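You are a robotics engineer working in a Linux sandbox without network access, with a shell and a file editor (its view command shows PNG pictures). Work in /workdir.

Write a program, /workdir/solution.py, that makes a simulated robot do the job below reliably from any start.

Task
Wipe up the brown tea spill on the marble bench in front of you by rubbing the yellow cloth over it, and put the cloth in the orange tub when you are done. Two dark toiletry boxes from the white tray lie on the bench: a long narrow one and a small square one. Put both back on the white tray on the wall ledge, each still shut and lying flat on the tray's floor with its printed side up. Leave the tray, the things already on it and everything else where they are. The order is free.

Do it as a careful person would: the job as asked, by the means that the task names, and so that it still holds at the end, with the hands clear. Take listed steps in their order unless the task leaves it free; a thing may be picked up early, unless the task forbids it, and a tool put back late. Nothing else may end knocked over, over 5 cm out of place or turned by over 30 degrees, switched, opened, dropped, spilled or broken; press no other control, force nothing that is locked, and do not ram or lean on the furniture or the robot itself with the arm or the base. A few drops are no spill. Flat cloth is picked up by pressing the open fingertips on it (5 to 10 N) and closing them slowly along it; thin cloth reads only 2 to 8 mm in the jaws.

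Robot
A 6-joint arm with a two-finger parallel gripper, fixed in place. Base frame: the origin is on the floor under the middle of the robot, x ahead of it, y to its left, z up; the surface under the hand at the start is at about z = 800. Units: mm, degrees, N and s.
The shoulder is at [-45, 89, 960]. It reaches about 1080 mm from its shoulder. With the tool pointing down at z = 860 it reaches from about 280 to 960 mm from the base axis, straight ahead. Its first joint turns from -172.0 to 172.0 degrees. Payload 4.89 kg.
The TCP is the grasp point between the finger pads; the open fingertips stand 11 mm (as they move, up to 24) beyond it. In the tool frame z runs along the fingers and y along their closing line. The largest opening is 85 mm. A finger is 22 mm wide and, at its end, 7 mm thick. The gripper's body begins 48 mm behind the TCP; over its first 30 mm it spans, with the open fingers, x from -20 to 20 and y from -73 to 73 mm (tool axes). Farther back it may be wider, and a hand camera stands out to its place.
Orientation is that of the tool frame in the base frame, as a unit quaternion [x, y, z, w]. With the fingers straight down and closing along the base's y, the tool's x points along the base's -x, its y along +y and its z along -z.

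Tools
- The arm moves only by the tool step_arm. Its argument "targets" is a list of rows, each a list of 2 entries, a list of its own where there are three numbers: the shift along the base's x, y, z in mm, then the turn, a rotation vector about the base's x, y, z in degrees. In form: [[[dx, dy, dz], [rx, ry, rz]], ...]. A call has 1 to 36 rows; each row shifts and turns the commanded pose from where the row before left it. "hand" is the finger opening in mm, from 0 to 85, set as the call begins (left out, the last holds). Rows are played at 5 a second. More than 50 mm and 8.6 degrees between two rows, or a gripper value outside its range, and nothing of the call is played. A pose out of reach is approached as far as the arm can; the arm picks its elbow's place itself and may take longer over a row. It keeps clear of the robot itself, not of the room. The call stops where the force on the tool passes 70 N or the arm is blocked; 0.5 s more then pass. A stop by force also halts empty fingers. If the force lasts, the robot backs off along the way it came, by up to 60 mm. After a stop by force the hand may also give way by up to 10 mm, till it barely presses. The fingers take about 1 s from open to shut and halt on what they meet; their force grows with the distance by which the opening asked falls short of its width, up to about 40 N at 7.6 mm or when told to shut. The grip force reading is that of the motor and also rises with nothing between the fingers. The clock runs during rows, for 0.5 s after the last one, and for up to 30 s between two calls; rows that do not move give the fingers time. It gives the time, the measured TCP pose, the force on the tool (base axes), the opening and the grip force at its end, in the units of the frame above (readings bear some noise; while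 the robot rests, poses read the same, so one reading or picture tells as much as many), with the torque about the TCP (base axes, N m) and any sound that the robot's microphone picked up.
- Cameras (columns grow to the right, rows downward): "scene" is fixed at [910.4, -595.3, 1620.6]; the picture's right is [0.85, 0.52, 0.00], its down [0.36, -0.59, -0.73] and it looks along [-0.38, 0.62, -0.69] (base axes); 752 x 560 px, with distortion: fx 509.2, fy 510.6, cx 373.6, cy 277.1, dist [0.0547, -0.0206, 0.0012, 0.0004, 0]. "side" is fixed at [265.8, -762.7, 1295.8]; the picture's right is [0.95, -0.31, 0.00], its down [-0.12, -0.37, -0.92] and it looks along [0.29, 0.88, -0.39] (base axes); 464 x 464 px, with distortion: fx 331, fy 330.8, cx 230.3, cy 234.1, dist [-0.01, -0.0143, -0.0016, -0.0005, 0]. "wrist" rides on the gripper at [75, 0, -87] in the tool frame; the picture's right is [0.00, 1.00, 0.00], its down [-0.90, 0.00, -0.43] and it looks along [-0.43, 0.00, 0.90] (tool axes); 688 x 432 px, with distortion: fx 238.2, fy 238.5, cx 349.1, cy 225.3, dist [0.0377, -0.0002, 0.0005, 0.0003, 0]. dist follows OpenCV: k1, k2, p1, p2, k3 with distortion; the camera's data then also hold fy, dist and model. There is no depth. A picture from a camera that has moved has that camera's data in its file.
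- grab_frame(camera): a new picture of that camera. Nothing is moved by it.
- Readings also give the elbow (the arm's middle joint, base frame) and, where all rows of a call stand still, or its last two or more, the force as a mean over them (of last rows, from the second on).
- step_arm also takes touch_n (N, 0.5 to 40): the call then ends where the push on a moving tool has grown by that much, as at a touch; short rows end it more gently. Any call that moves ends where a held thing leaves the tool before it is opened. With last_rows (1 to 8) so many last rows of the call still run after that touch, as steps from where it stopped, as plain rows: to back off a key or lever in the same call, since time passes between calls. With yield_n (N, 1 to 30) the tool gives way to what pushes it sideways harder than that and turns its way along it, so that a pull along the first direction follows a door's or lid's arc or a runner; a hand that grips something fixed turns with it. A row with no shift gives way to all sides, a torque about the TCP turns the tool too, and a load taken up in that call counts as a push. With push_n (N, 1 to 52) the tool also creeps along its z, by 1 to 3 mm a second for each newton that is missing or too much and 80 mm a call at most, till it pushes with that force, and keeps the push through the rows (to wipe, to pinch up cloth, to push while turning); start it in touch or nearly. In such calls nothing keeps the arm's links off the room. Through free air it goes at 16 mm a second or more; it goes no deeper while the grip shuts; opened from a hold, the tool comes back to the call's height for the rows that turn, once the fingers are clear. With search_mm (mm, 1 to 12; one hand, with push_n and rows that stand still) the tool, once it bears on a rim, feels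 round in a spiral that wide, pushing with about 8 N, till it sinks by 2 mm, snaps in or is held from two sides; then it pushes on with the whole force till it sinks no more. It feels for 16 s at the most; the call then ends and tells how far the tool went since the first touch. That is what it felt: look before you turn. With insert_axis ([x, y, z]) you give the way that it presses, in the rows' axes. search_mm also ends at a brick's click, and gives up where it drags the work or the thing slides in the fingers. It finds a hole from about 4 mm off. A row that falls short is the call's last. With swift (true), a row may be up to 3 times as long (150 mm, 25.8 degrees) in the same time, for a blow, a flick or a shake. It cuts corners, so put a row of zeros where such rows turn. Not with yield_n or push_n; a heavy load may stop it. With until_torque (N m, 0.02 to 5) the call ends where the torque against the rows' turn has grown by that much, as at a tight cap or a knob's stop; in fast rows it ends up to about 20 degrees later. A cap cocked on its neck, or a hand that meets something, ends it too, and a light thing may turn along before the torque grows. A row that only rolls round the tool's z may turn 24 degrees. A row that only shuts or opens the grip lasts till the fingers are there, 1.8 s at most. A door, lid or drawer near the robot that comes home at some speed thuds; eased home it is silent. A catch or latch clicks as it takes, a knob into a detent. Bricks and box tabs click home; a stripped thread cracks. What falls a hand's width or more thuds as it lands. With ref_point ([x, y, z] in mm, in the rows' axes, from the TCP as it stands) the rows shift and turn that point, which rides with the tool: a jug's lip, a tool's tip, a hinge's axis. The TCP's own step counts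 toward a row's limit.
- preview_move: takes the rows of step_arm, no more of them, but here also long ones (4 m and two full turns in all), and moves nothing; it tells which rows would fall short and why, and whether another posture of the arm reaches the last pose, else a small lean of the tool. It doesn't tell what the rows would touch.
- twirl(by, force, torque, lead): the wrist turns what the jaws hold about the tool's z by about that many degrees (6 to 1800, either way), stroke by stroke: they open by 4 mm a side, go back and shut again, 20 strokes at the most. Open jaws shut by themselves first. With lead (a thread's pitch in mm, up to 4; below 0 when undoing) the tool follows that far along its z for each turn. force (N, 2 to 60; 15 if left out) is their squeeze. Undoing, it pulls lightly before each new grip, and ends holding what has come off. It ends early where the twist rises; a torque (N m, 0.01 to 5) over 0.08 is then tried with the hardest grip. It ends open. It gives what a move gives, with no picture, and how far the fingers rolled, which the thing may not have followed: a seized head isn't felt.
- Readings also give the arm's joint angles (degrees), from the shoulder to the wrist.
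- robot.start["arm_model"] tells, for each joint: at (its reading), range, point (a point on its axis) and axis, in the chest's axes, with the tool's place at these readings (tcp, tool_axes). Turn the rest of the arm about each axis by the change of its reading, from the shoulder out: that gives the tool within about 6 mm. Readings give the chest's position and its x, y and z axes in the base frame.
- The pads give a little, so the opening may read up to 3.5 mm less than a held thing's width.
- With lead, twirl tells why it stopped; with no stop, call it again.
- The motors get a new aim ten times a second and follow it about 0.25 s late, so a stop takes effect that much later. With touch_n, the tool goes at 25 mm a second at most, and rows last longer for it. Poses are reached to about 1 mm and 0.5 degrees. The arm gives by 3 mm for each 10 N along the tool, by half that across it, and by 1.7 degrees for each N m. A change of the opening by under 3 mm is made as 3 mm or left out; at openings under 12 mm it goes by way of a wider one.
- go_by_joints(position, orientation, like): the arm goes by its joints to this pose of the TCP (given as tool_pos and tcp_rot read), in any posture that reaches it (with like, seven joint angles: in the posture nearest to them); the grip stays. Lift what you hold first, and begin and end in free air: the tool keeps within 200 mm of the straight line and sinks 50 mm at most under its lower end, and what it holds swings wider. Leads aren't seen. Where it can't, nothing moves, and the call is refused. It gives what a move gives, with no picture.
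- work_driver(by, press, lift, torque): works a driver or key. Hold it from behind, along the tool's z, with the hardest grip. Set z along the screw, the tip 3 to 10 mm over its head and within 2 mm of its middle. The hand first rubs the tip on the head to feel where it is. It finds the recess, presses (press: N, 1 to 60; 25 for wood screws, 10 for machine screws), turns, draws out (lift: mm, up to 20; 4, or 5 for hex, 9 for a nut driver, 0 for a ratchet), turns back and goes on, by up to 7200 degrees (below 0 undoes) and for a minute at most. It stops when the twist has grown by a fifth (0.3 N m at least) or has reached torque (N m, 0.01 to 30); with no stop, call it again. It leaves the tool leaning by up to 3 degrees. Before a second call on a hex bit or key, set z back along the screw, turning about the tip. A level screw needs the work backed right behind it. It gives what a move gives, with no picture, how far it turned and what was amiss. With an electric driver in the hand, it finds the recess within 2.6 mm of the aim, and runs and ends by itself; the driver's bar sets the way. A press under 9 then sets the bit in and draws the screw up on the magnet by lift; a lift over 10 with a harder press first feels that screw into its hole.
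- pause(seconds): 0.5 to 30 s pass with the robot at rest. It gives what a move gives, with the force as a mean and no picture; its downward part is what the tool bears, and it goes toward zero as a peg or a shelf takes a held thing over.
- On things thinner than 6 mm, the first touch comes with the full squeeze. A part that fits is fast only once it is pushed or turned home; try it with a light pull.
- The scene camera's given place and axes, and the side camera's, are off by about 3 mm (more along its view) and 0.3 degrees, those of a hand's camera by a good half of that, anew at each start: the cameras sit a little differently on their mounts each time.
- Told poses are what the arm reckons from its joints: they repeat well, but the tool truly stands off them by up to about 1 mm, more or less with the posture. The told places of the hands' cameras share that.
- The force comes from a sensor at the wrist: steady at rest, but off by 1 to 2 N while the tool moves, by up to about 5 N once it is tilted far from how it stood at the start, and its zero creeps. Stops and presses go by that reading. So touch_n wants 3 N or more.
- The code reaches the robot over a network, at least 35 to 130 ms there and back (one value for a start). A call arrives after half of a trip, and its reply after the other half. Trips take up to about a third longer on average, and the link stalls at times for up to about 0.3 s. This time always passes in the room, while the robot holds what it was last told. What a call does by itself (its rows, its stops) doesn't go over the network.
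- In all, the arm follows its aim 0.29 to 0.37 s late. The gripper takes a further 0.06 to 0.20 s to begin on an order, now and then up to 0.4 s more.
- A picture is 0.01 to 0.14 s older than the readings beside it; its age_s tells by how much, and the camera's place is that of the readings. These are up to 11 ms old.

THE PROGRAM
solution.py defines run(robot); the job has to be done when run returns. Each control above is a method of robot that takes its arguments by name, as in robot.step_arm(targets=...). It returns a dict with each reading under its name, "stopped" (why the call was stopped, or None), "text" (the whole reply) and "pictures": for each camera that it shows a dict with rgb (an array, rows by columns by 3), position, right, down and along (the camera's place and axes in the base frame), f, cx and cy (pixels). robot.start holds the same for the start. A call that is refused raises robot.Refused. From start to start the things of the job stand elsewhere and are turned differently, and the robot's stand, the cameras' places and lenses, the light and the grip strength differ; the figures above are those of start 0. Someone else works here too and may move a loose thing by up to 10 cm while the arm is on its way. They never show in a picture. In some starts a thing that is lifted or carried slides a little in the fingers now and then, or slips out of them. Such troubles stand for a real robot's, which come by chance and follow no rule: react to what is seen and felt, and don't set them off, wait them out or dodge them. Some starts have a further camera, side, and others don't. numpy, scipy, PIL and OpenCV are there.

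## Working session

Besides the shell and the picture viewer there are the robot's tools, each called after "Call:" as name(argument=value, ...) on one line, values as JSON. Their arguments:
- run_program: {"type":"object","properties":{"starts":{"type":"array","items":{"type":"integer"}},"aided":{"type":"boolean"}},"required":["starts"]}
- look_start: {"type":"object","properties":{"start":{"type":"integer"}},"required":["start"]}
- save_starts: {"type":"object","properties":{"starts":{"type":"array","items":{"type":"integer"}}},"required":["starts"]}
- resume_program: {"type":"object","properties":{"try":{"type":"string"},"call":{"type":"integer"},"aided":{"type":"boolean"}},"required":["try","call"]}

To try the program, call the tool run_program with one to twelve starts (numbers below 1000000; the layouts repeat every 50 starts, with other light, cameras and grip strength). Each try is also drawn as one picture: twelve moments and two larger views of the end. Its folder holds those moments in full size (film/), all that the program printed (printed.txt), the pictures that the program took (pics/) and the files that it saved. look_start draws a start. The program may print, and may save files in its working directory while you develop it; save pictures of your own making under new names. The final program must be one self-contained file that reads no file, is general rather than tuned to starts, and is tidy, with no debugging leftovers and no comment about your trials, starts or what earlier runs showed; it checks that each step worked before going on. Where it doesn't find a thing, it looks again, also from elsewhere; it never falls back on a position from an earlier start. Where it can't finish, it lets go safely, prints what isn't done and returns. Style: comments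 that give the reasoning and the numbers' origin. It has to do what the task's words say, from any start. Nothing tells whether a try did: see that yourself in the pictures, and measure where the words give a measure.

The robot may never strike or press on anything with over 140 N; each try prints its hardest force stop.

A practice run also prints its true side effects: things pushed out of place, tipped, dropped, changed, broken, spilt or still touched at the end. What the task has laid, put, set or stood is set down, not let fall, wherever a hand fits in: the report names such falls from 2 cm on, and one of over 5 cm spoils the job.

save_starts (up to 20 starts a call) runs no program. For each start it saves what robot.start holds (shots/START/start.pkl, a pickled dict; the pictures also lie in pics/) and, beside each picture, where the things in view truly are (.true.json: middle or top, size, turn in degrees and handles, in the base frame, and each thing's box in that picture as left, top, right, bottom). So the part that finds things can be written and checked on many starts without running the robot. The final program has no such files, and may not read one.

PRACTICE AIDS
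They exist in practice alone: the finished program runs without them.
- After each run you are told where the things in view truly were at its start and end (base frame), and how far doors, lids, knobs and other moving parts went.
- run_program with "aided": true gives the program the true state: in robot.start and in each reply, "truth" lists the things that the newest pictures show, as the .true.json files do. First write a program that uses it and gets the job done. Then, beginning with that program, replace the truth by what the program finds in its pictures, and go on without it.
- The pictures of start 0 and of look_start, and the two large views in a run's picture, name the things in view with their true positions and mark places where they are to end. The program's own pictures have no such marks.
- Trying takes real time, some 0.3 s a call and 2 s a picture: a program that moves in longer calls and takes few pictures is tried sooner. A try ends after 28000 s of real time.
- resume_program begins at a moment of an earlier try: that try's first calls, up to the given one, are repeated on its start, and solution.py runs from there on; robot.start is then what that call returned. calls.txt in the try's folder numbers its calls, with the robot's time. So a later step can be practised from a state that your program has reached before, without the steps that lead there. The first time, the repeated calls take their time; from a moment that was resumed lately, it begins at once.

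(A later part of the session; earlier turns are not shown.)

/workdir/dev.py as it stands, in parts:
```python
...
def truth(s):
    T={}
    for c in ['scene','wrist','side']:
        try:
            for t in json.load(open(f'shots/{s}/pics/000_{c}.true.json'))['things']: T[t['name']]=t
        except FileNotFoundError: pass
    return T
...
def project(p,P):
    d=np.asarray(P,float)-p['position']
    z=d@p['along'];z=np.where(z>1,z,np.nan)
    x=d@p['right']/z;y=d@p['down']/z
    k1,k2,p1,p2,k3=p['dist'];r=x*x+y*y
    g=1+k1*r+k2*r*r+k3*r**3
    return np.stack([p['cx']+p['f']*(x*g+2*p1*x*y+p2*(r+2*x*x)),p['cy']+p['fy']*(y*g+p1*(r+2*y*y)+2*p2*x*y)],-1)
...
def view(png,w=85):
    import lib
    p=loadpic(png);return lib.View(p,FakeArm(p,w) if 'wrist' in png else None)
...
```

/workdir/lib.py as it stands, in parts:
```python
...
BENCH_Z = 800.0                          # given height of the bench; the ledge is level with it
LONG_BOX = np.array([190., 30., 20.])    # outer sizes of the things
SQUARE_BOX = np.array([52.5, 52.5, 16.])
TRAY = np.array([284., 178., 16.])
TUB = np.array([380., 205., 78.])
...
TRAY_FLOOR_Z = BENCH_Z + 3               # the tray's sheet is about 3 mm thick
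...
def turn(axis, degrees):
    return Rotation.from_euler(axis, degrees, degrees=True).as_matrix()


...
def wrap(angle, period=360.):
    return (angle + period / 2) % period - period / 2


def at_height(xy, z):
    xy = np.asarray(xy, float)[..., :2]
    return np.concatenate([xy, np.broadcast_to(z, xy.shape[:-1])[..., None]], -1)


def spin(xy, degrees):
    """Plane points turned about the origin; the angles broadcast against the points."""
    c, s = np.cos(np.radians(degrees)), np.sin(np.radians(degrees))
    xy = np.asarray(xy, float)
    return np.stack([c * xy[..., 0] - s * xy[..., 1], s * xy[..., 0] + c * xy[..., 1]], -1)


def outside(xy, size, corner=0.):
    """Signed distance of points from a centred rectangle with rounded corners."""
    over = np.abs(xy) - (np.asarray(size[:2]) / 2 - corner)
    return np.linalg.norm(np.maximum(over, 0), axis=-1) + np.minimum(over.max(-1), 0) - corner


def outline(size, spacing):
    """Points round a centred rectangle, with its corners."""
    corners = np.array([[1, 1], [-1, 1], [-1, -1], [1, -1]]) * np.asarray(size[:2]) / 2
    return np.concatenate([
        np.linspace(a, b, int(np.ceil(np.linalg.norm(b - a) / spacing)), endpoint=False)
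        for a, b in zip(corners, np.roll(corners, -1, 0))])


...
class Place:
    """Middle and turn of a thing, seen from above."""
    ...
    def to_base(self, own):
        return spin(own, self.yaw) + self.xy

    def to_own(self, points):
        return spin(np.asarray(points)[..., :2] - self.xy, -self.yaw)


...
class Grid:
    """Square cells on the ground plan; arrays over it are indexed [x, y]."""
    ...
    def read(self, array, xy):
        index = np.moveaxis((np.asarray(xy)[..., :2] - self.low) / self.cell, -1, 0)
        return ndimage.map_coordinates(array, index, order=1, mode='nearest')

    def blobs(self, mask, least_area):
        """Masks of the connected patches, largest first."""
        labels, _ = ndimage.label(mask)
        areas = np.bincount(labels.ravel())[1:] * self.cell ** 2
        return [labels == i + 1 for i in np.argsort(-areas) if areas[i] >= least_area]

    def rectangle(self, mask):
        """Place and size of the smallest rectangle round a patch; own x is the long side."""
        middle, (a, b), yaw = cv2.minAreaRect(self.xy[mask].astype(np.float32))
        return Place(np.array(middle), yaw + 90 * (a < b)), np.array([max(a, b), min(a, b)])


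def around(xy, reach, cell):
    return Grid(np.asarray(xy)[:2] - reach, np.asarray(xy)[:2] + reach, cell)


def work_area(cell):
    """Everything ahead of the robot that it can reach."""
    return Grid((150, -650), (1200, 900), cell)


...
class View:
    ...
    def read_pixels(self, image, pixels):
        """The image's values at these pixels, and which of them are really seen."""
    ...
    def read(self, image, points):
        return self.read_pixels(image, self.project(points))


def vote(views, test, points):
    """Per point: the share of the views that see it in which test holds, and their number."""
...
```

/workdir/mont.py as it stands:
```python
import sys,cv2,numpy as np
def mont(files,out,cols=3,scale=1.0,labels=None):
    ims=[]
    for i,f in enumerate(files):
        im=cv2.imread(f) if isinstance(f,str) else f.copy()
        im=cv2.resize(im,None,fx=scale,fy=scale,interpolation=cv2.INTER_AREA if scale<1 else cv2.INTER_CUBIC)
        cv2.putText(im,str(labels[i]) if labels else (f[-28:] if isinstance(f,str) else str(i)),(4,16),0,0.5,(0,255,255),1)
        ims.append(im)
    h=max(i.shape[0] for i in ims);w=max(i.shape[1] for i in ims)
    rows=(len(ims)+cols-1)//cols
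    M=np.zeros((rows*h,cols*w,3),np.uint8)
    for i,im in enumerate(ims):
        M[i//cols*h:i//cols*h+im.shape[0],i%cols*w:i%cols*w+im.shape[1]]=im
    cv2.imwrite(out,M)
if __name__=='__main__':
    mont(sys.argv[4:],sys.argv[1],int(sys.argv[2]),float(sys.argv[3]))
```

View /workdir/v/a.png

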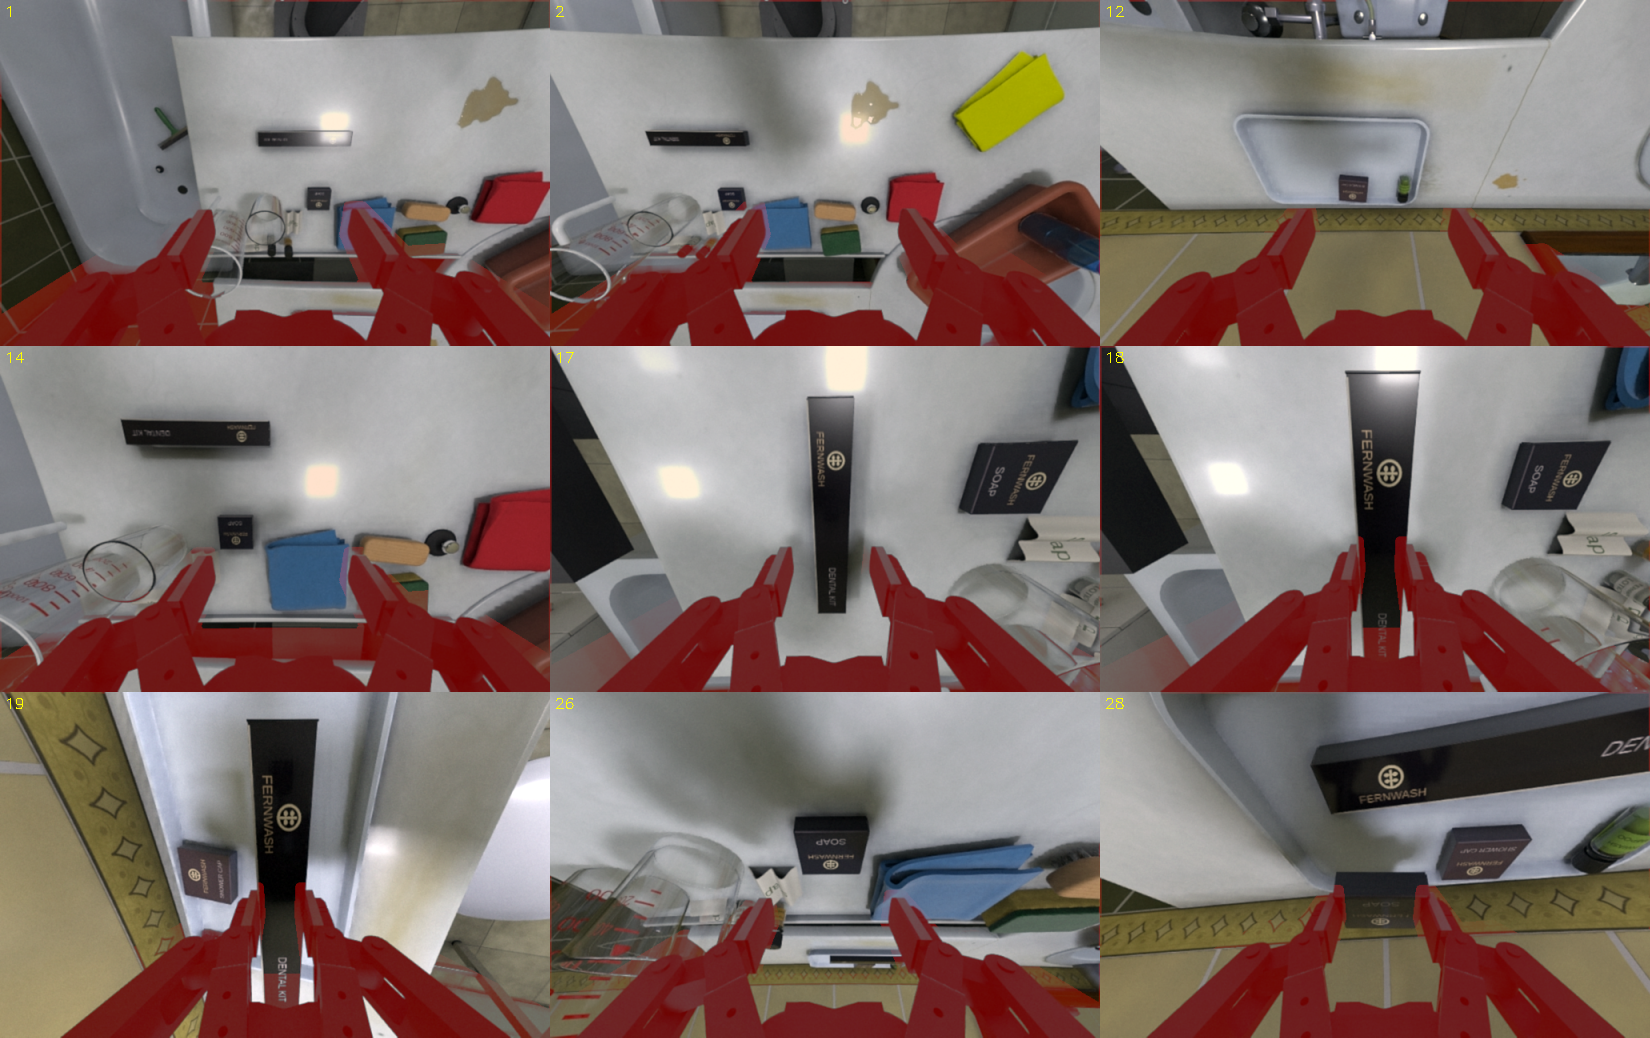

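```bash
cd /workdir; python3 - <<'E'
from dev import *
import lib,glob
from mont import mont
ims=[]
for s in (0,4,5,7):
    T=truth(s);tr=T['amenity tray'];tp=lib.Place(np.array(tr['centre'][:2]),tr['yaw'])
    fs=sorted(glob.glob(f'runs/004_start{s}/pics/*wrist.png'))
    for i in (12,-1):
        v=view(fs[i]);g=lib.Grid((-165,-110),(165,110),0.8)
        a,ok=v.read(v.rgb,lib.at_height(tp.to_base(g.xy),815))
        m=a.mean(-1,keepdims=True)
        im=np.clip(((a-m)*3+m)[:,:,::-1]*260-90,0,255).astype(np.uint8)
        d=lib.outside(g.xy,lib.TRAY,28);im[(np.abs(d)<0.4)&((g.xy.sum(-1)%16)<6)]=(0,0,255)
        d=lib.outside(g.xy,lib.TRAY_FLOOR,15);im[(np.abs(d)<0.4)&((g.xy.sum(-1)%16)<3)]=(0,255,0)
        ims.append(im.transpose(1,0,2)[::-1].copy())
mont(ims,'v/a.png',4)
E
```

```text
(no output)
```

View /workdir/v/a.png

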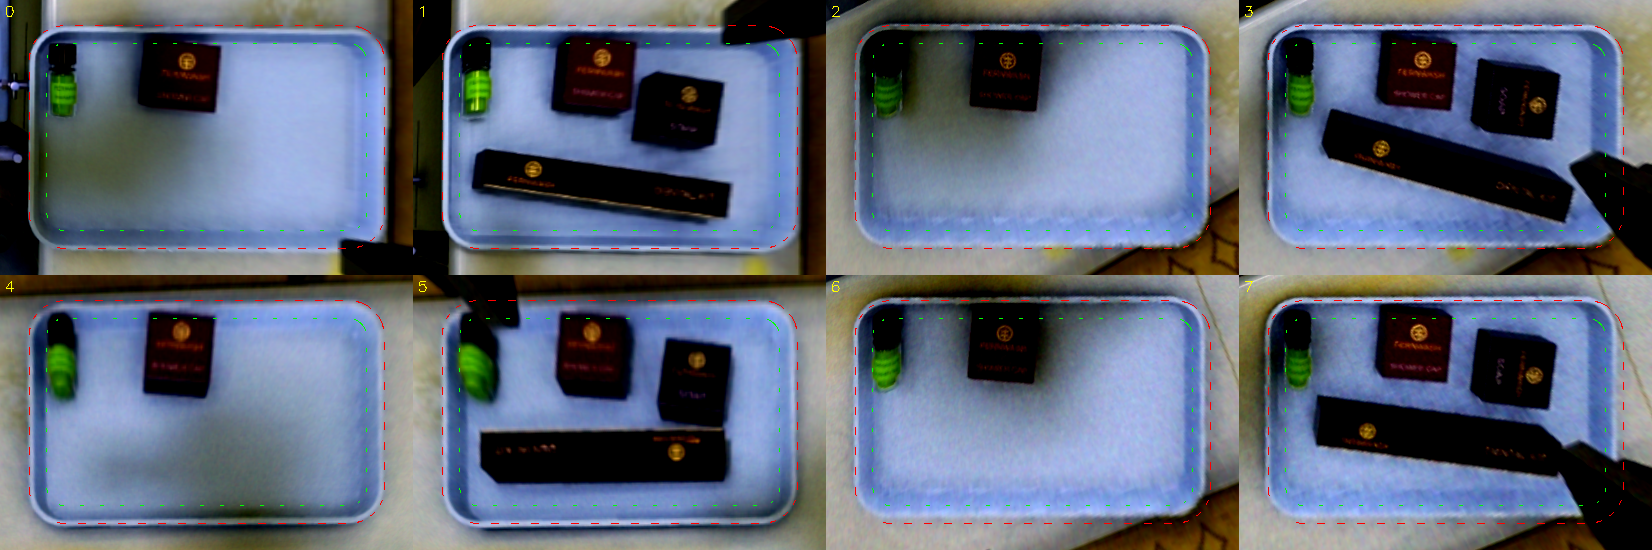

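```bash
cd /workdir; cat > src/25_find.py <<'E'
# ------------------------------------------------------------------------ finding things
#
# The colour limits lie between the materials' own (light, red, yellow) values:
# marble (1, 0, 0), tray (1, -.02, -.04), tea (.7, .07, .2), wood (.75, .25, .36),
# tub (.45, .58, .26), red cloth (.45, 1.4, -.16), yellow cloth (.7, 0, 3.5), boxes (.17, 0, 0).

def is_cloth(view):
    return (view.yellow > 1.6) & (np.abs(view.red) < .15) & (view.light > .2)


def is_tea(view):
    return ((view.yellow > .1) & (view.yellow < .34) & (view.red > .025) & (view.red < .14)
            & (view.light > .38))


def is_tub(view):
    return (view.red > .34) & (view.red < .95) & (view.yellow > .06) & (view.light > .16)


def is_tray(view):
    return (view.yellow + view.red < -.025) & (view.yellow > -.2) & (view.light > .55)


def is_marble(view):
    """Marble, also where a shadow darkens and warms it."""
    return (np.abs(view.yellow - .02) < .1) & (np.abs(view.red) < .05) & (view.light > .45)


def is_dark(view):
    return view.rgb.max(-1) < .4


def is_thing(view):
    """Whatever is neither marble nor the white tray."""
    return (view.light < .36) | (np.abs(view.red) > .11) | (np.abs(view.yellow) > .25)


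def find_cloth(views):
    """Place and size of the largest yellow patch, or None."""
    grid = work_area(4)
    share, _ = vote(views, is_cloth, at_height(grid.xy, BENCH_Z + 15))
    for patch in grid.blobs(ndimage.binary_opening(share > .5), 3000):
        place, size = grid.rectangle(patch)
        return Place(grid.xy[patch].mean(0), place.yaw), size
    return None


def find_spill(views):
    """The points of the largest tea-coloured patch that has marble all round it, or None."""
    grid = work_area(3)
    points = at_height(grid.xy, BENCH_Z)
    share, count = vote(views, is_tea, points)
    marble = vote(views, is_marble, points)[0] > .5
    tea = ndimage.binary_opening(ndimage.binary_closing((share > .5) & (count > 1)), iterations=2)
    for patch in grid.blobs(tea, 1500):
        away = ndimage.distance_transform_edt(~patch) * grid.cell
        if marble[(away > 10) & (away < 30)].mean() > .75:
            return grid.xy[(away < 25) & (share > .5) & (count > 1)]     # with its thin tongues
    return None


def find_tub(views):
    """The tub's place and the middle of what stands in it (None if nothing does), or None."""
    grid = work_area(4)
    rim = at_height(grid.xy, BENCH_Z + TUB[2])
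    share, count = vote(views, lambda view: is_tub(view) | is_cloth(view), rim)
    orange = vote(views, is_tub, rim)[0] > .7
    for patch in grid.blobs(ndimage.binary_opening(orange, iterations=2), .5 * TUB[0] * TUB[1]):
        place, size = grid.rectangle(patch)
        if np.abs(size - TUB[:2]).max() < 60:
            inner = outside(place.to_own(grid.xy), TUB) < -25
            other = np.maximum(.8 - share, 0) * (inner & (count > 0))
            if other.sum() * grid.cell ** 2 < 300:
                return place, None
            return place, np.average(grid.xy.reshape(-1, 2), 0, other.ravel())
    return None


def best_matches(grid, inner, outer, size, count, turn_step):
    """Places where a rectangle is best filled by the map inner and ringed by the map outer."""
    offsets = around((0, 0), np.ceil((np.hypot(*size[:2]) / 2 + 20) / grid.cell) * grid.cell,
                     grid.cell).xy[1:, 1:]
    yaws = np.arange(0, 90 if size[0] == size[1] else 180, turn_step)
    scores = []
    for yaw in yaws:
        away = outside(spin(offsets, -yaw), size)
        parts = ((inner, away < -2), (outer, (away > 3) & (away < 16)))
        scores.append(np.prod([cv2.filter2D(np.float32(image), -1, np.float32(part / part.sum()),
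                                            borderType=cv2.BORDER_CONSTANT)
                               for image, part in parts], 0))
    best, which = np.max(scores, 0), np.argmax(scores, 0)
    for _ in range(count):
        peak = np.unravel_index(best.argmax(), best.shape)
        if best[peak] < .25:
            return
        yield Place(grid.xy[peak], yaws[which[peak]])
        best[np.linalg.norm(grid.xy - grid.xy[peak], axis=-1) < 35] = 0


def fit_tray(views, guess, reach=24):
    """Slides the tray's outline onto its rim. Returns the place and the share of rim found.

    The rim is a thin bright line, and the tray is bluer than all that lies outside of it.
    """
    core = outline(TRAY[:2] - 56, 10)                      # the rim's corners have a radius of 28
    normal = np.sign(core) * (np.abs(core) >= (TRAY[:2] - 56) / 2 - 1e-6)
    normal /= np.linalg.norm(normal, axis=-1, keepdims=True)
    probes = core + normal * np.array([21.5, 26, 30.5, 22, 33])[:, None, None]
    grid = around(guess.xy, 200 + reach, 1.)
    maps = []
    for view in views:
        values, seen = view.read(np.dstack([view.light, view.yellow + view.red]),
                                 at_height(grid.xy, BENCH_Z + TRAY[2] - 1))
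        maps.append(np.dstack([cv2.GaussianBlur(values, (0, 0), 1), seen]))

    def evidence(poses):
        xy = spin(probes[None], poses[:, 2, None, None]) + poses[:, None, None, :2]
        cells = np.clip((xy - grid.low).round().astype(int), 0, len(grid.xy) - 2)
        found = count = 0
        for values in maps:
            light, tint, seen = values[cells[..., 0], cells[..., 1]].transpose(3, 1, 0, 2)
            ridge = light[1] - .75 * np.maximum(light[0], light[2]) - .25 * np.minimum(light[0], light[2])
            step = (tint[4] - tint[3]) * (tint[3] < 0) * (light[3] > .4)
            found = found + (np.tanh(ridge / .06) + np.tanh(step / .06)) / 2 * seen.min(0)
            count = count + seen.min(0)
        return found.sum(1) / np.maximum(count.sum(1), len(core) * .4)

    best = np.array([*guess.xy, guess.yaw])
    for shift, angle, steps in ((reach, 6, reach // 3 * 2 + 1), (3, 2, 7), (1, .6, 5)):
        shifts = np.linspace(-shift, shift, steps)
        poses = best + list(itertools.product(shifts, shifts, np.linspace(-angle, angle, 7)))
        scores = evidence(poses)
        best = poses[scores.argmax()]
    return Place(best[:2], best[2]), scores.max()


def find_tray(views):
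    """The tray's place, or None."""
    grid = work_area(5)
    points = at_height(grid.xy, BENCH_Z + 10)
    share, count = vote(views, is_tray, points)
    blue = np.minimum(share * 1.5, 1)                      # a shadow hides the tint in some views
    unknown = np.where(count > 0, .6 * vote(views, is_thing, points)[0], .5)
    fits = [fit_tray(views, guess) for guess in
            best_matches(grid, np.maximum(blue, unknown), 1 - blue, TRAY, 4, 6)]
    place, score = max(fits, key=lambda fit: fit[1], default=(None, 0))
    DEBUG('tray', [round(f[1], 2) for f in fits])
    return place if score > .25 else None


def room_on_tray(views, tray):
    """A function that gives the distance from the things on the tray, in its own frame.

    A thing covers its spot at the floor and a little above it; what it only hides from one
    camera is not covered at both heights.
    """
    grid = Grid(-TRAY[:2] / 2 - 40, TRAY[:2] / 2 + 40, 2)
    xy = tray.to_base(grid.xy)
    taken, unseen = False, True
    for view in views:
        thing, seen = view.read(is_thing(view), np.stack([at_height(xy, TRAY_FLOOR_Z + height)
                                                           for height in (2, 14)]))
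        taken, unseen = taken | ((thing > .5) & seen).all(0), unseen & ~seen.all(0)
    taken = ndimage.binary_opening((taken | unseen) & (outside(grid.xy, TRAY, 28) < -8), iterations=3)
    distance = ndimage.distance_transform_edt(~taken) * grid.cell if taken.any() else taken + 200.
    return lambda own: grid.read(distance, own) - 1


@dataclass
class Box:
    """A box in space; size runs along its own axes."""
    middle: np.ndarray
    axes: np.ndarray
    size: np.ndarray

    @property
    def yaw(self):
        return np.degrees(np.arctan2(self.axes[1, 0], self.axes[0, 0]))

    @property
    def tilt(self):
        return np.degrees(np.arccos(np.clip(self.axes[2, 2], -1, 1)))

    def to_base(self, own):
        return self.middle + own @ self.axes.T

    def corners(self):
        return self.to_base(corners(self.size))

    def moved(self, change):
        """Shifted (mm) and turned (degrees) along its own axes."""
        return Box(self.to_base(change[:3]),
                   self.axes @ Rotation.from_rotvec(change[3:], degrees=True).as_matrix(), self.size)

    def contour(self, eye):
        """Own points along the edges that bound its silhouette, and the edges' directions."""
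        own_eye = (eye - self.middle) @ self.axes
        points, ways = [], []
        for along, sign_a, sign_b in itertools.product(range(3), (-1, 1), (-1, 1)):
            a, b = (along + 1) % 3, (along + 2) % 3
            if (sign_a * own_eye[a] > self.size[a] / 2) != (sign_b * own_eye[b] > self.size[b] / 2):
                count = int(2 * np.sqrt(self.size[along]))
                edge = np.zeros((count, 3))
                edge[:, along], edge[:, a], edge[:, b] = np.linspace(-.85, .85, count), sign_a, sign_b
                points.append(edge * self.size / 2)
                ways.append(np.tile(np.eye(3)[along], (count, 1)))
        return np.vstack(points), np.vstack(ways)


def contour_matches(view, box, reach):
    """Looks across the box's contour, up to reach mm, for the step from dark to light.

    Returns own points, outward normals and matched pixels, and whether each step is a clear one.
    """
    own, ways = box.contour(view.position)
    pixels = view.project(box.to_base(own))
    normals = (view.project(box.to_base(own + ways)) - pixels)[:, ::-1] * (1, -1)
    normals /= np.linalg.norm(normals, axis=1, keepdims=True) + 1e-9
    normals *= np.sign(((pixels - pixels.mean(0)) * normals).sum(1, keepdims=True))
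    span = np.clip(reach * view.camera['f'] / np.linalg.norm(box.middle - view.position), 2.5, 40)
    steps = np.arange(-span - 1.5, span + 1.6, .25)
    level, seen = view.read_pixels(np.sqrt(view.rgb.max(-1)),
                                   pixels[:, None] + steps[:, None] * normals[:, None])
    rise = ndimage.gaussian_filter1d(level, 4, axis=1, order=1, mode='nearest')[:, 6:-6] * 10
    rise *= seen[:, :-12] & seen[:, 12:] & (level[:, :-12] < .75)        # the inner side is dark
    peak = (rise * (1 - .3 * (steps[6:-6] / span) ** 2)).argmax(1)
    keep = seen[:, len(steps) // 2 - 8:len(steps) // 2 + 8].all(1)
    matched = pixels + steps[6:-6][peak, None] * normals
    return own[keep], normals[keep], matched[keep], (rise.max(1) > .12)[keep]


def fit_box(views, guess, slack, reaches=(12, 7, 4, 3)):
    """Fits a box to its silhouettes. slack: how far each of its shifts and turns may be off.

    Returns the box and the share of its contour that then lies on a clear edge.
    """
    slack = np.asarray(slack, float)

    def misses(box, matches):
        return np.concatenate([((view.project(box.to_base(own)) - matched) * normals).sum(1)[clear]
                               for view, (own, normals, matched, clear) in zip(views, matches)])

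    change = np.zeros(6)
    for reach in reaches:
        matches = [contour_matches(view, guess.moved(change), reach) for view in views]
        change = optimize.least_squares(
            lambda c, m=matches: np.append(misses(guess.moved(c), m), c / slack),
            change, loss='soft_l1', f_scale=.7, x_scale=slack, max_nfev=15).x
    box = guess.moved(change)
    pixel_per_mm = max(v.camera['f'] / np.linalg.norm(box.middle - v.position) for v in views)
    hits = (np.abs(misses(box, matches)) < max(1.2, 1.5 * pixel_per_mm)).sum()
    return box, hits / max(sum(len(match[0]) for match in matches), 25)


def box_guesses(views, size, grid, allowed, count):
    """Boxes lying on the bench's level wherever a dark patch has about the right shape."""
    share, seen = vote(views, is_dark, at_height(grid.xy, BENCH_Z + size[2] * .7))
    inner = np.where(seen > 0, np.minimum(share * 1.3, 1), .3) * allowed(grid.xy)
    return [Box(at_height(place.xy, BENCH_Z + size[2] / 2), turn('z', place.yaw), size)
            for place in best_matches(grid, inner, 1 - share, size, count, 1000 / size[0] // 1)]


def shows_print(views, box):
    """Whether the upper face bears light lettering; the other faces are plain."""
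    face = Grid(-box.size[:2] / 2 + 5, box.size[:2] / 2 - 5, 1)
    areas = []
    for view in views:
        light, seen = view.read(view.light, box.to_base(at_height(face.xy, box.size[2] / 2)))
        ground = ndimage.grey_opening(light, (17, 17))
        areas.append(((light - ground > .1) & (ground < .3) & seen).sum())
    DEBUG('print', areas)
    return max(areas) > 30                                  # mm2; the emblem alone has about 100


E
cat > mk.sh <<'E'
#!/bin/bash
# lib.py: with debug hooks; final.py: without
(cat src/10_head.py; echo 'def DEBUG(*a):
    pass

'; cat $(ls src/*.py | tail -n +2)) > lib.py
cat src/*.py | grep -v 'DEBUG(' > final.py
E
chmod +x mk.sh; ./mk.sh
cat > tfind.py <<'E'
from dev import *
import lib,glob,time
from lib import *
np.set_printoptions(precision=1,suppress=True,legacy='1.25')
lib.DEBUG=lambda *a:print('     ',*a)
for s in (0,4,5,7):
    T=truth(s);C=lambda n:np.array(T[n]['centre'])
    fs=sorted(glob.glob(f'runs/004_start{s}/pics/*wrist.png'))
    t0=time.time()
    V=[view(f'shots/{s}/pics/000_scene.png')]+[view(f) for f in fs[:4]]
    p,sz=find_cloth(V);print(s,'cloth',p.xy-C('microfibre cloth')[:2],p.yaw,sz)
    p=find_spill(V);print('  spill',p.mean(0)-C('microfibre cloth')[:2],np.ptp(p,axis=0))
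    r=find_tub(V);print('  tub',r and (r[0].xy-C('cleaning tub')[:2],r[0].yaw,r[1]-C('cleaning tub')[:2]))
    for W in (V,V[:1],[view(f) for f in fs[12:14]],[view(f) for f in fs[-2:]]):
        p=find_tray(W);print('  tray',p and (p.xy-C('amenity tray')[:2],round(wrap(p.yaw-T['amenity tray']['yaw'],180),1)))
    for n,size,i in (('dental kit box',LONG_BOX,14),('soap box',SQUARE_BOX,23)):
        for W,g in ((V[1:],work_area(3)),([view(f) for f in fs[i:i+3]],around(C(n),250,3))):
            o=[]
            for b in box_guesses(W,size,g,lambda xy:1,4):
                f,sc=fit_box(W,b,(20,20,5,3,3,15));o.append((f.middle-C(n),round(wrap(f.yaw,90),1),round(f.tilt),round(sc,2)))
                if len(o)==1: shows_print(W,f)
            print('  ',n,*o)
    print(time.time()-t0)
E
python3 tfind.py | sed 's/array//g'
```

```text
0 cloth [-2.4 -2.4] 135.0 [149.9 116. ]
  spill [  -4.5 -254.5] [84 93]
  tub (([ 11.4, -19.9]), 133.5312042236328, ([-58.1,  91.4]))
      tray [0.78, 0.48, 0.39, 0.08]
  tray (([ 3. , -3.5]), 0.0)
      tray [0.87, 0.52, 0.82, 0.11]
  tray (([ 2. , -3.5]), 0.0)
      tray [0.92, 0.51, 0.39, 0.44]
  tray (([ 0.5, -1.5]), -0.6)
      tray [0.92, 0.48, 0.38, 0.44]
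  tray (([ 0., -2.]), -0.9)
      print [0, 292, 660, 0]
   dental kit box (([-0.1, -1.7,  1. ]), 0.5, 3, 0.76) (([  0.8, -42.1,  -1.2]), -0.2, 1, 0.49) (([ 449.5, -395.4,   -2. ]), 36.9, 10, 0.36) (([ 438.3, -388.7,    0.2]), 31.7, 0, 0.32)
      print [513, 372, 566]
   dental kit box (([ 0.6, -1.3,  0.6]), -0.3, 6, 0.79) (([ -0.9, -45.4,   3. ]), -0.4, 17, 0.49) (([ 1.2, 31.2, -1.1]), -0.2, 1, 0.45) (([-189.8,   75.7,    1.3]), -0.3, 2, 0.46)
      print [561, 352, 550, 525]
   soap box (([-1. , -2.8,  1. ]), 0.5, 2, 0.92) (([ 235.3, -429.8,    0.1]), -7.0, 2, 0.42) (([ 309.7, -469.7,   -1.3]), 34.6, 3, 0.34) (([ 352.5, -488.9,   -0.1]), -14.1, 0, 0.04)
      print [474, 0, 468]
   soap box (([ 0.4, -1.2,  1.2]), -0.3, 4, 0.89) (([120.2, 218.7,   5.1]), -23.4, 11, 0.22) (([ 197.9, -173.5,    3.8]), -0.1, 1, 0.2) (([ 190.7, -131.8,   20.4]), -0.9, 18, 0.18)
8.557203769683838
4 cloth [-3.   1.7] 135.0 [149.9 110.3]
  spill [  -5.2 -252.1] [84 93]
  tub (([ 0.6, -4.2]), 131.6335334777832, ([-61.1,  94.2]))
      tray [0.61, 0.44, 0.44, 0.14]
  tray (([-1.5,  9. ]), -0.5)
      tray [0.95, 0.57, 0.22, 0.57]
  tray (([-2.5,  8. ]), 0.2)
      tray [0.88, 0.32, 0.53, 0.23]
  tray (([-2.5,  0. ]), -0.4)
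      tray [0.89, 0.32, 0.35, 0.13]
  tray (([-2.5,  0.5]), -0.4)
      print [269, 273, 640, 0]
   dental kit box (([-0.4, -0.2, -2.5]), -0.1, 0, 0.74) (([ -0.4, -50. ,  -4.5]), -0.1, 0, 0.54) (([ 442.7, -259.9,  -13.5]), -26.5, 12, 0.39) (([ 503.9, -289.9,   -3.5]), -25.5, 2, 0.49)
      print [526, 362, 620]
   dental kit box (([-0.9,  0.6, -1.7]), -0.1, 4, 0.96) (([ -2. , -42.8,  -0.1]), -0.3, 13, 0.55) (([-188.3,   83.1,   -0.2]), -0.4, 1, 0.18) (([-1. , 34.1, -2.1]), -0.1, 4, 0.56)
      print [447, 428, 524, 79]
   soap box (([-1.1, -0.4, -1.8]), 0.3, 1, 0.99) (([391.9,  29.3,   0.9]), -30.0, 5, 1.0) (([ 379.8, -309.7,    0.2]), -0.8, 0, 0.43) (([ 322.4, -421.1,   -0.7]), -23.5, 1, 0.14)
      print [423, 0, 447]
   soap box (([-1.1,  0.7, -1.2]), -0.3, 2, 0.9) (([119. , 221.9,  -6.2]), -30.9, 28, 0.33) (([ 211.6, -185.9,  -38.7]), -0.6, 0, 0.24) (([ 194. , -136.9,    6.1]), 5.7, 8, 0.22)
7.901659250259399
5 cloth [-4.  -0.5] 135.0 [147.1 110.3]
  spill [  -6.1 -253.3] [87 90]
  tub (([-4., -3.]), 135.0, ([-77.2,  93.5]))
      tray [0.81, 0.51, 0.53, 0.13]
  tray (([-3., -1.]), 0.1)
      tray [0.82, 0.51, 0.08, 0.74]
  tray (([-3., -1.]), 0.7)
      tray [0.83, 0.17, 0.46, 0.17]
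  tray (([-2. ,  1.5]), 0.1)
      tray [0.85, 0.4, 0.2, 0.26]
  tray (([-2.5,  1.5]), 0.5)
      print [386, 199, 759, 122]
   dental kit box (([-0.1,  0.3, -1.6]), 0.1, 3, 0.76) (([-0. , 39.2, -6.6]), 0.2, 5, 0.4) (([ 609.8, -296.7,   -0.7]), 1.1, 1, 0.64) (([ -0.5, -24.8,  15.5]), -0.4, 1, 0.47)
      print [587, 356, 693]
   dental kit box (([-0.5,  1. , -1.8]), 0.2, 2, 0.92) (([ -0.1, -41.9,  -3.1]), 0.4, 1, 0.54) (([-3.5, 37.9,  5.4]), 0.9, 25, 0.32) (([  0.2, -72.4,  -3.6]), 0.5, 1, 0.39)
      print [586, 330, 546, 572]
   soap box (([-0.1,  0.8, -0.9]), 1.7, 3, 0.99) (([ 211.4, -296.9,   -0. ]), 18.5, 0, 0.12) (([ 231., -387.,    0.]), 0.0, 0, 0.02) (([ 482.6, -352.9,   -1.9]), -1.1, 1, 0.44)
      print [487, 0, 506]
   soap box (([-1. ,  1.1, -0.8]), -0.1, 2, 0.87) (([115.6, 223.1,   3.4]), -21.9, 18, 0.25) (([ 196.7, -171.4,    1.7]), 0.4, 2, 0.21) (([ 193.4, -129.9,   10.2]), 0.3, 1, 0.15)
8.01503872871399
7 cloth [-7.  -2.9] 135.0 [147.1 113.1]
  spill [  -8.1 -254.7] [84 90]
  tub (([-10.1,  -6.6]), 133.5312042236328, ([-75. ,  95.8]))
      tray [0.74, 0.41, 0.26, 0.06]
  tray (([-4.,  1.]), 0.5)
      tray [0.83, 0.5, 0.27, 0.14]
  tray (([-4.,  1.]), 0.5)
      tray [0.75, 0.41, 0.31, 0.15]
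  tray (([-5., -1.]), 0.3)
      tray [0.84, 0.31, 0.12, 0.14]
  tray (([-5., -1.]), 0.2)
      print [600, 266, 699, 0]
   dental kit box (([-2.7, -2. , -2.9]), 0.1, 1, 0.87) (([ -2.1, -43.3, -26.8]), 0.0, 0, 0.74) (([ -2.7,  20.4, -11.3]), 0.3, 2, 0.56) (([ -2.1, -86.5, -24.3]), -0.1, 1, 0.63)
      print [569, 412, 607]
   dental kit box (([-3.1, -1.5, -1.8]), 0.1, 3, 0.9) (([-191.3,   80.4,    2.6]), -0.2, 9, 0.66) (([ -2.8, -45.3,  -2.6]), 0.2, 1, 0.56) (([-193.4,   44.7,   -0.5]), -0.6, 1, 0.41)
      print [586, 482, 586, 42]
   soap box (([-3.3, -1.6, -2.5]), 1.3, 3, 0.98) (([ 387.3, -300.7,    0.5]), 1.6, 1, 0.62) (([ 471.7, -441.2,   -0.4]), -8.3, 1, 0.42) (([100.8, 272.6,  20.7]), 6.6, 16, 0.45)
      print [466, 0, 478]
   soap box (([-3.3, -1.6, -1.4]), 0.0, 2, 0.91) (([114. , 222.4,  -9.1]), -22.4, 28, 0.33) (([ 207.6, -184.4,  -34.9]), -0.1, 1, 0.24) (([ 191.8, -131.5,    5.2]), 0.6, 6, 0.21)
8.090816736221313
```

```bash
cd /workdir; cat > tcarve.py <<'E'
from dev import *
import lib,glob,time
from lib import *
from mont import mont
def skyline(views,grid):
    fine=Grid(grid.low,grid.xy[-1,-1]+grid.cell,2.)
    top=np.zeros(fine.xy.shape[:2]);best=np.zeros_like(top)
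    pics=[np.log(v.light+.1) for v in views]
    S=[]
    hs=np.arange(0,200,4.)
    for h in hs:
        P=at_height(fine.xy,BENCH_Z+h)
        tot=sq=n=0
        for v,p in zip(views,pics):
            a,seen=v.read(p,P)
            d=cv2.GaussianBlur(a,(0,0),.8)-cv2.GaussianBlur(a,(0,0),2.5)
            seen=cv2.erode(seen.astype(np.uint8),np.ones((9,9)))
            d=d/np.sqrt(cv2.GaussianBlur(d*d,(0,0),3)+.012**2)*seen
            tot=tot+d;sq=sq+d*d;n=n+seen.astype(np.float32)
        S.append(cv2.GaussianBlur((tot**2-sq)/np.maximum(n*(n-1),6),(0,0),3))
    S=np.array(S)
    return S.max(0),hs[S.argmax(0)]
ims=[]
for s in (0,4,5,7):
    T=truth(s);C=np.array(T['soap box']['centre'])
    fs=sorted(glob.glob(f'runs/004_start{s}/pics/*wrist.png'))
    V=[view(f) for f in fs[1:3]+fs[23:26]]
    g=around(C,280,4);t0=time.time()
    sc,h=skyline(V,g);print(time.time()-t0)
    a=cv2.applyColorMap(np.uint8(h*255/200),cv2.COLORMAP_JET)*np.clip((sc[...,None]-.25)/.2,0,1)
    ims.append(np.uint8(a).transpose(1,0,2)[::-1].copy())
mont(ims,'v/a.png',4,1.6)
E
python3 tcarve.py
```

```text
1.3985459804534912
1.2161550521850586
1.208059310913086
1.260871410369873
```

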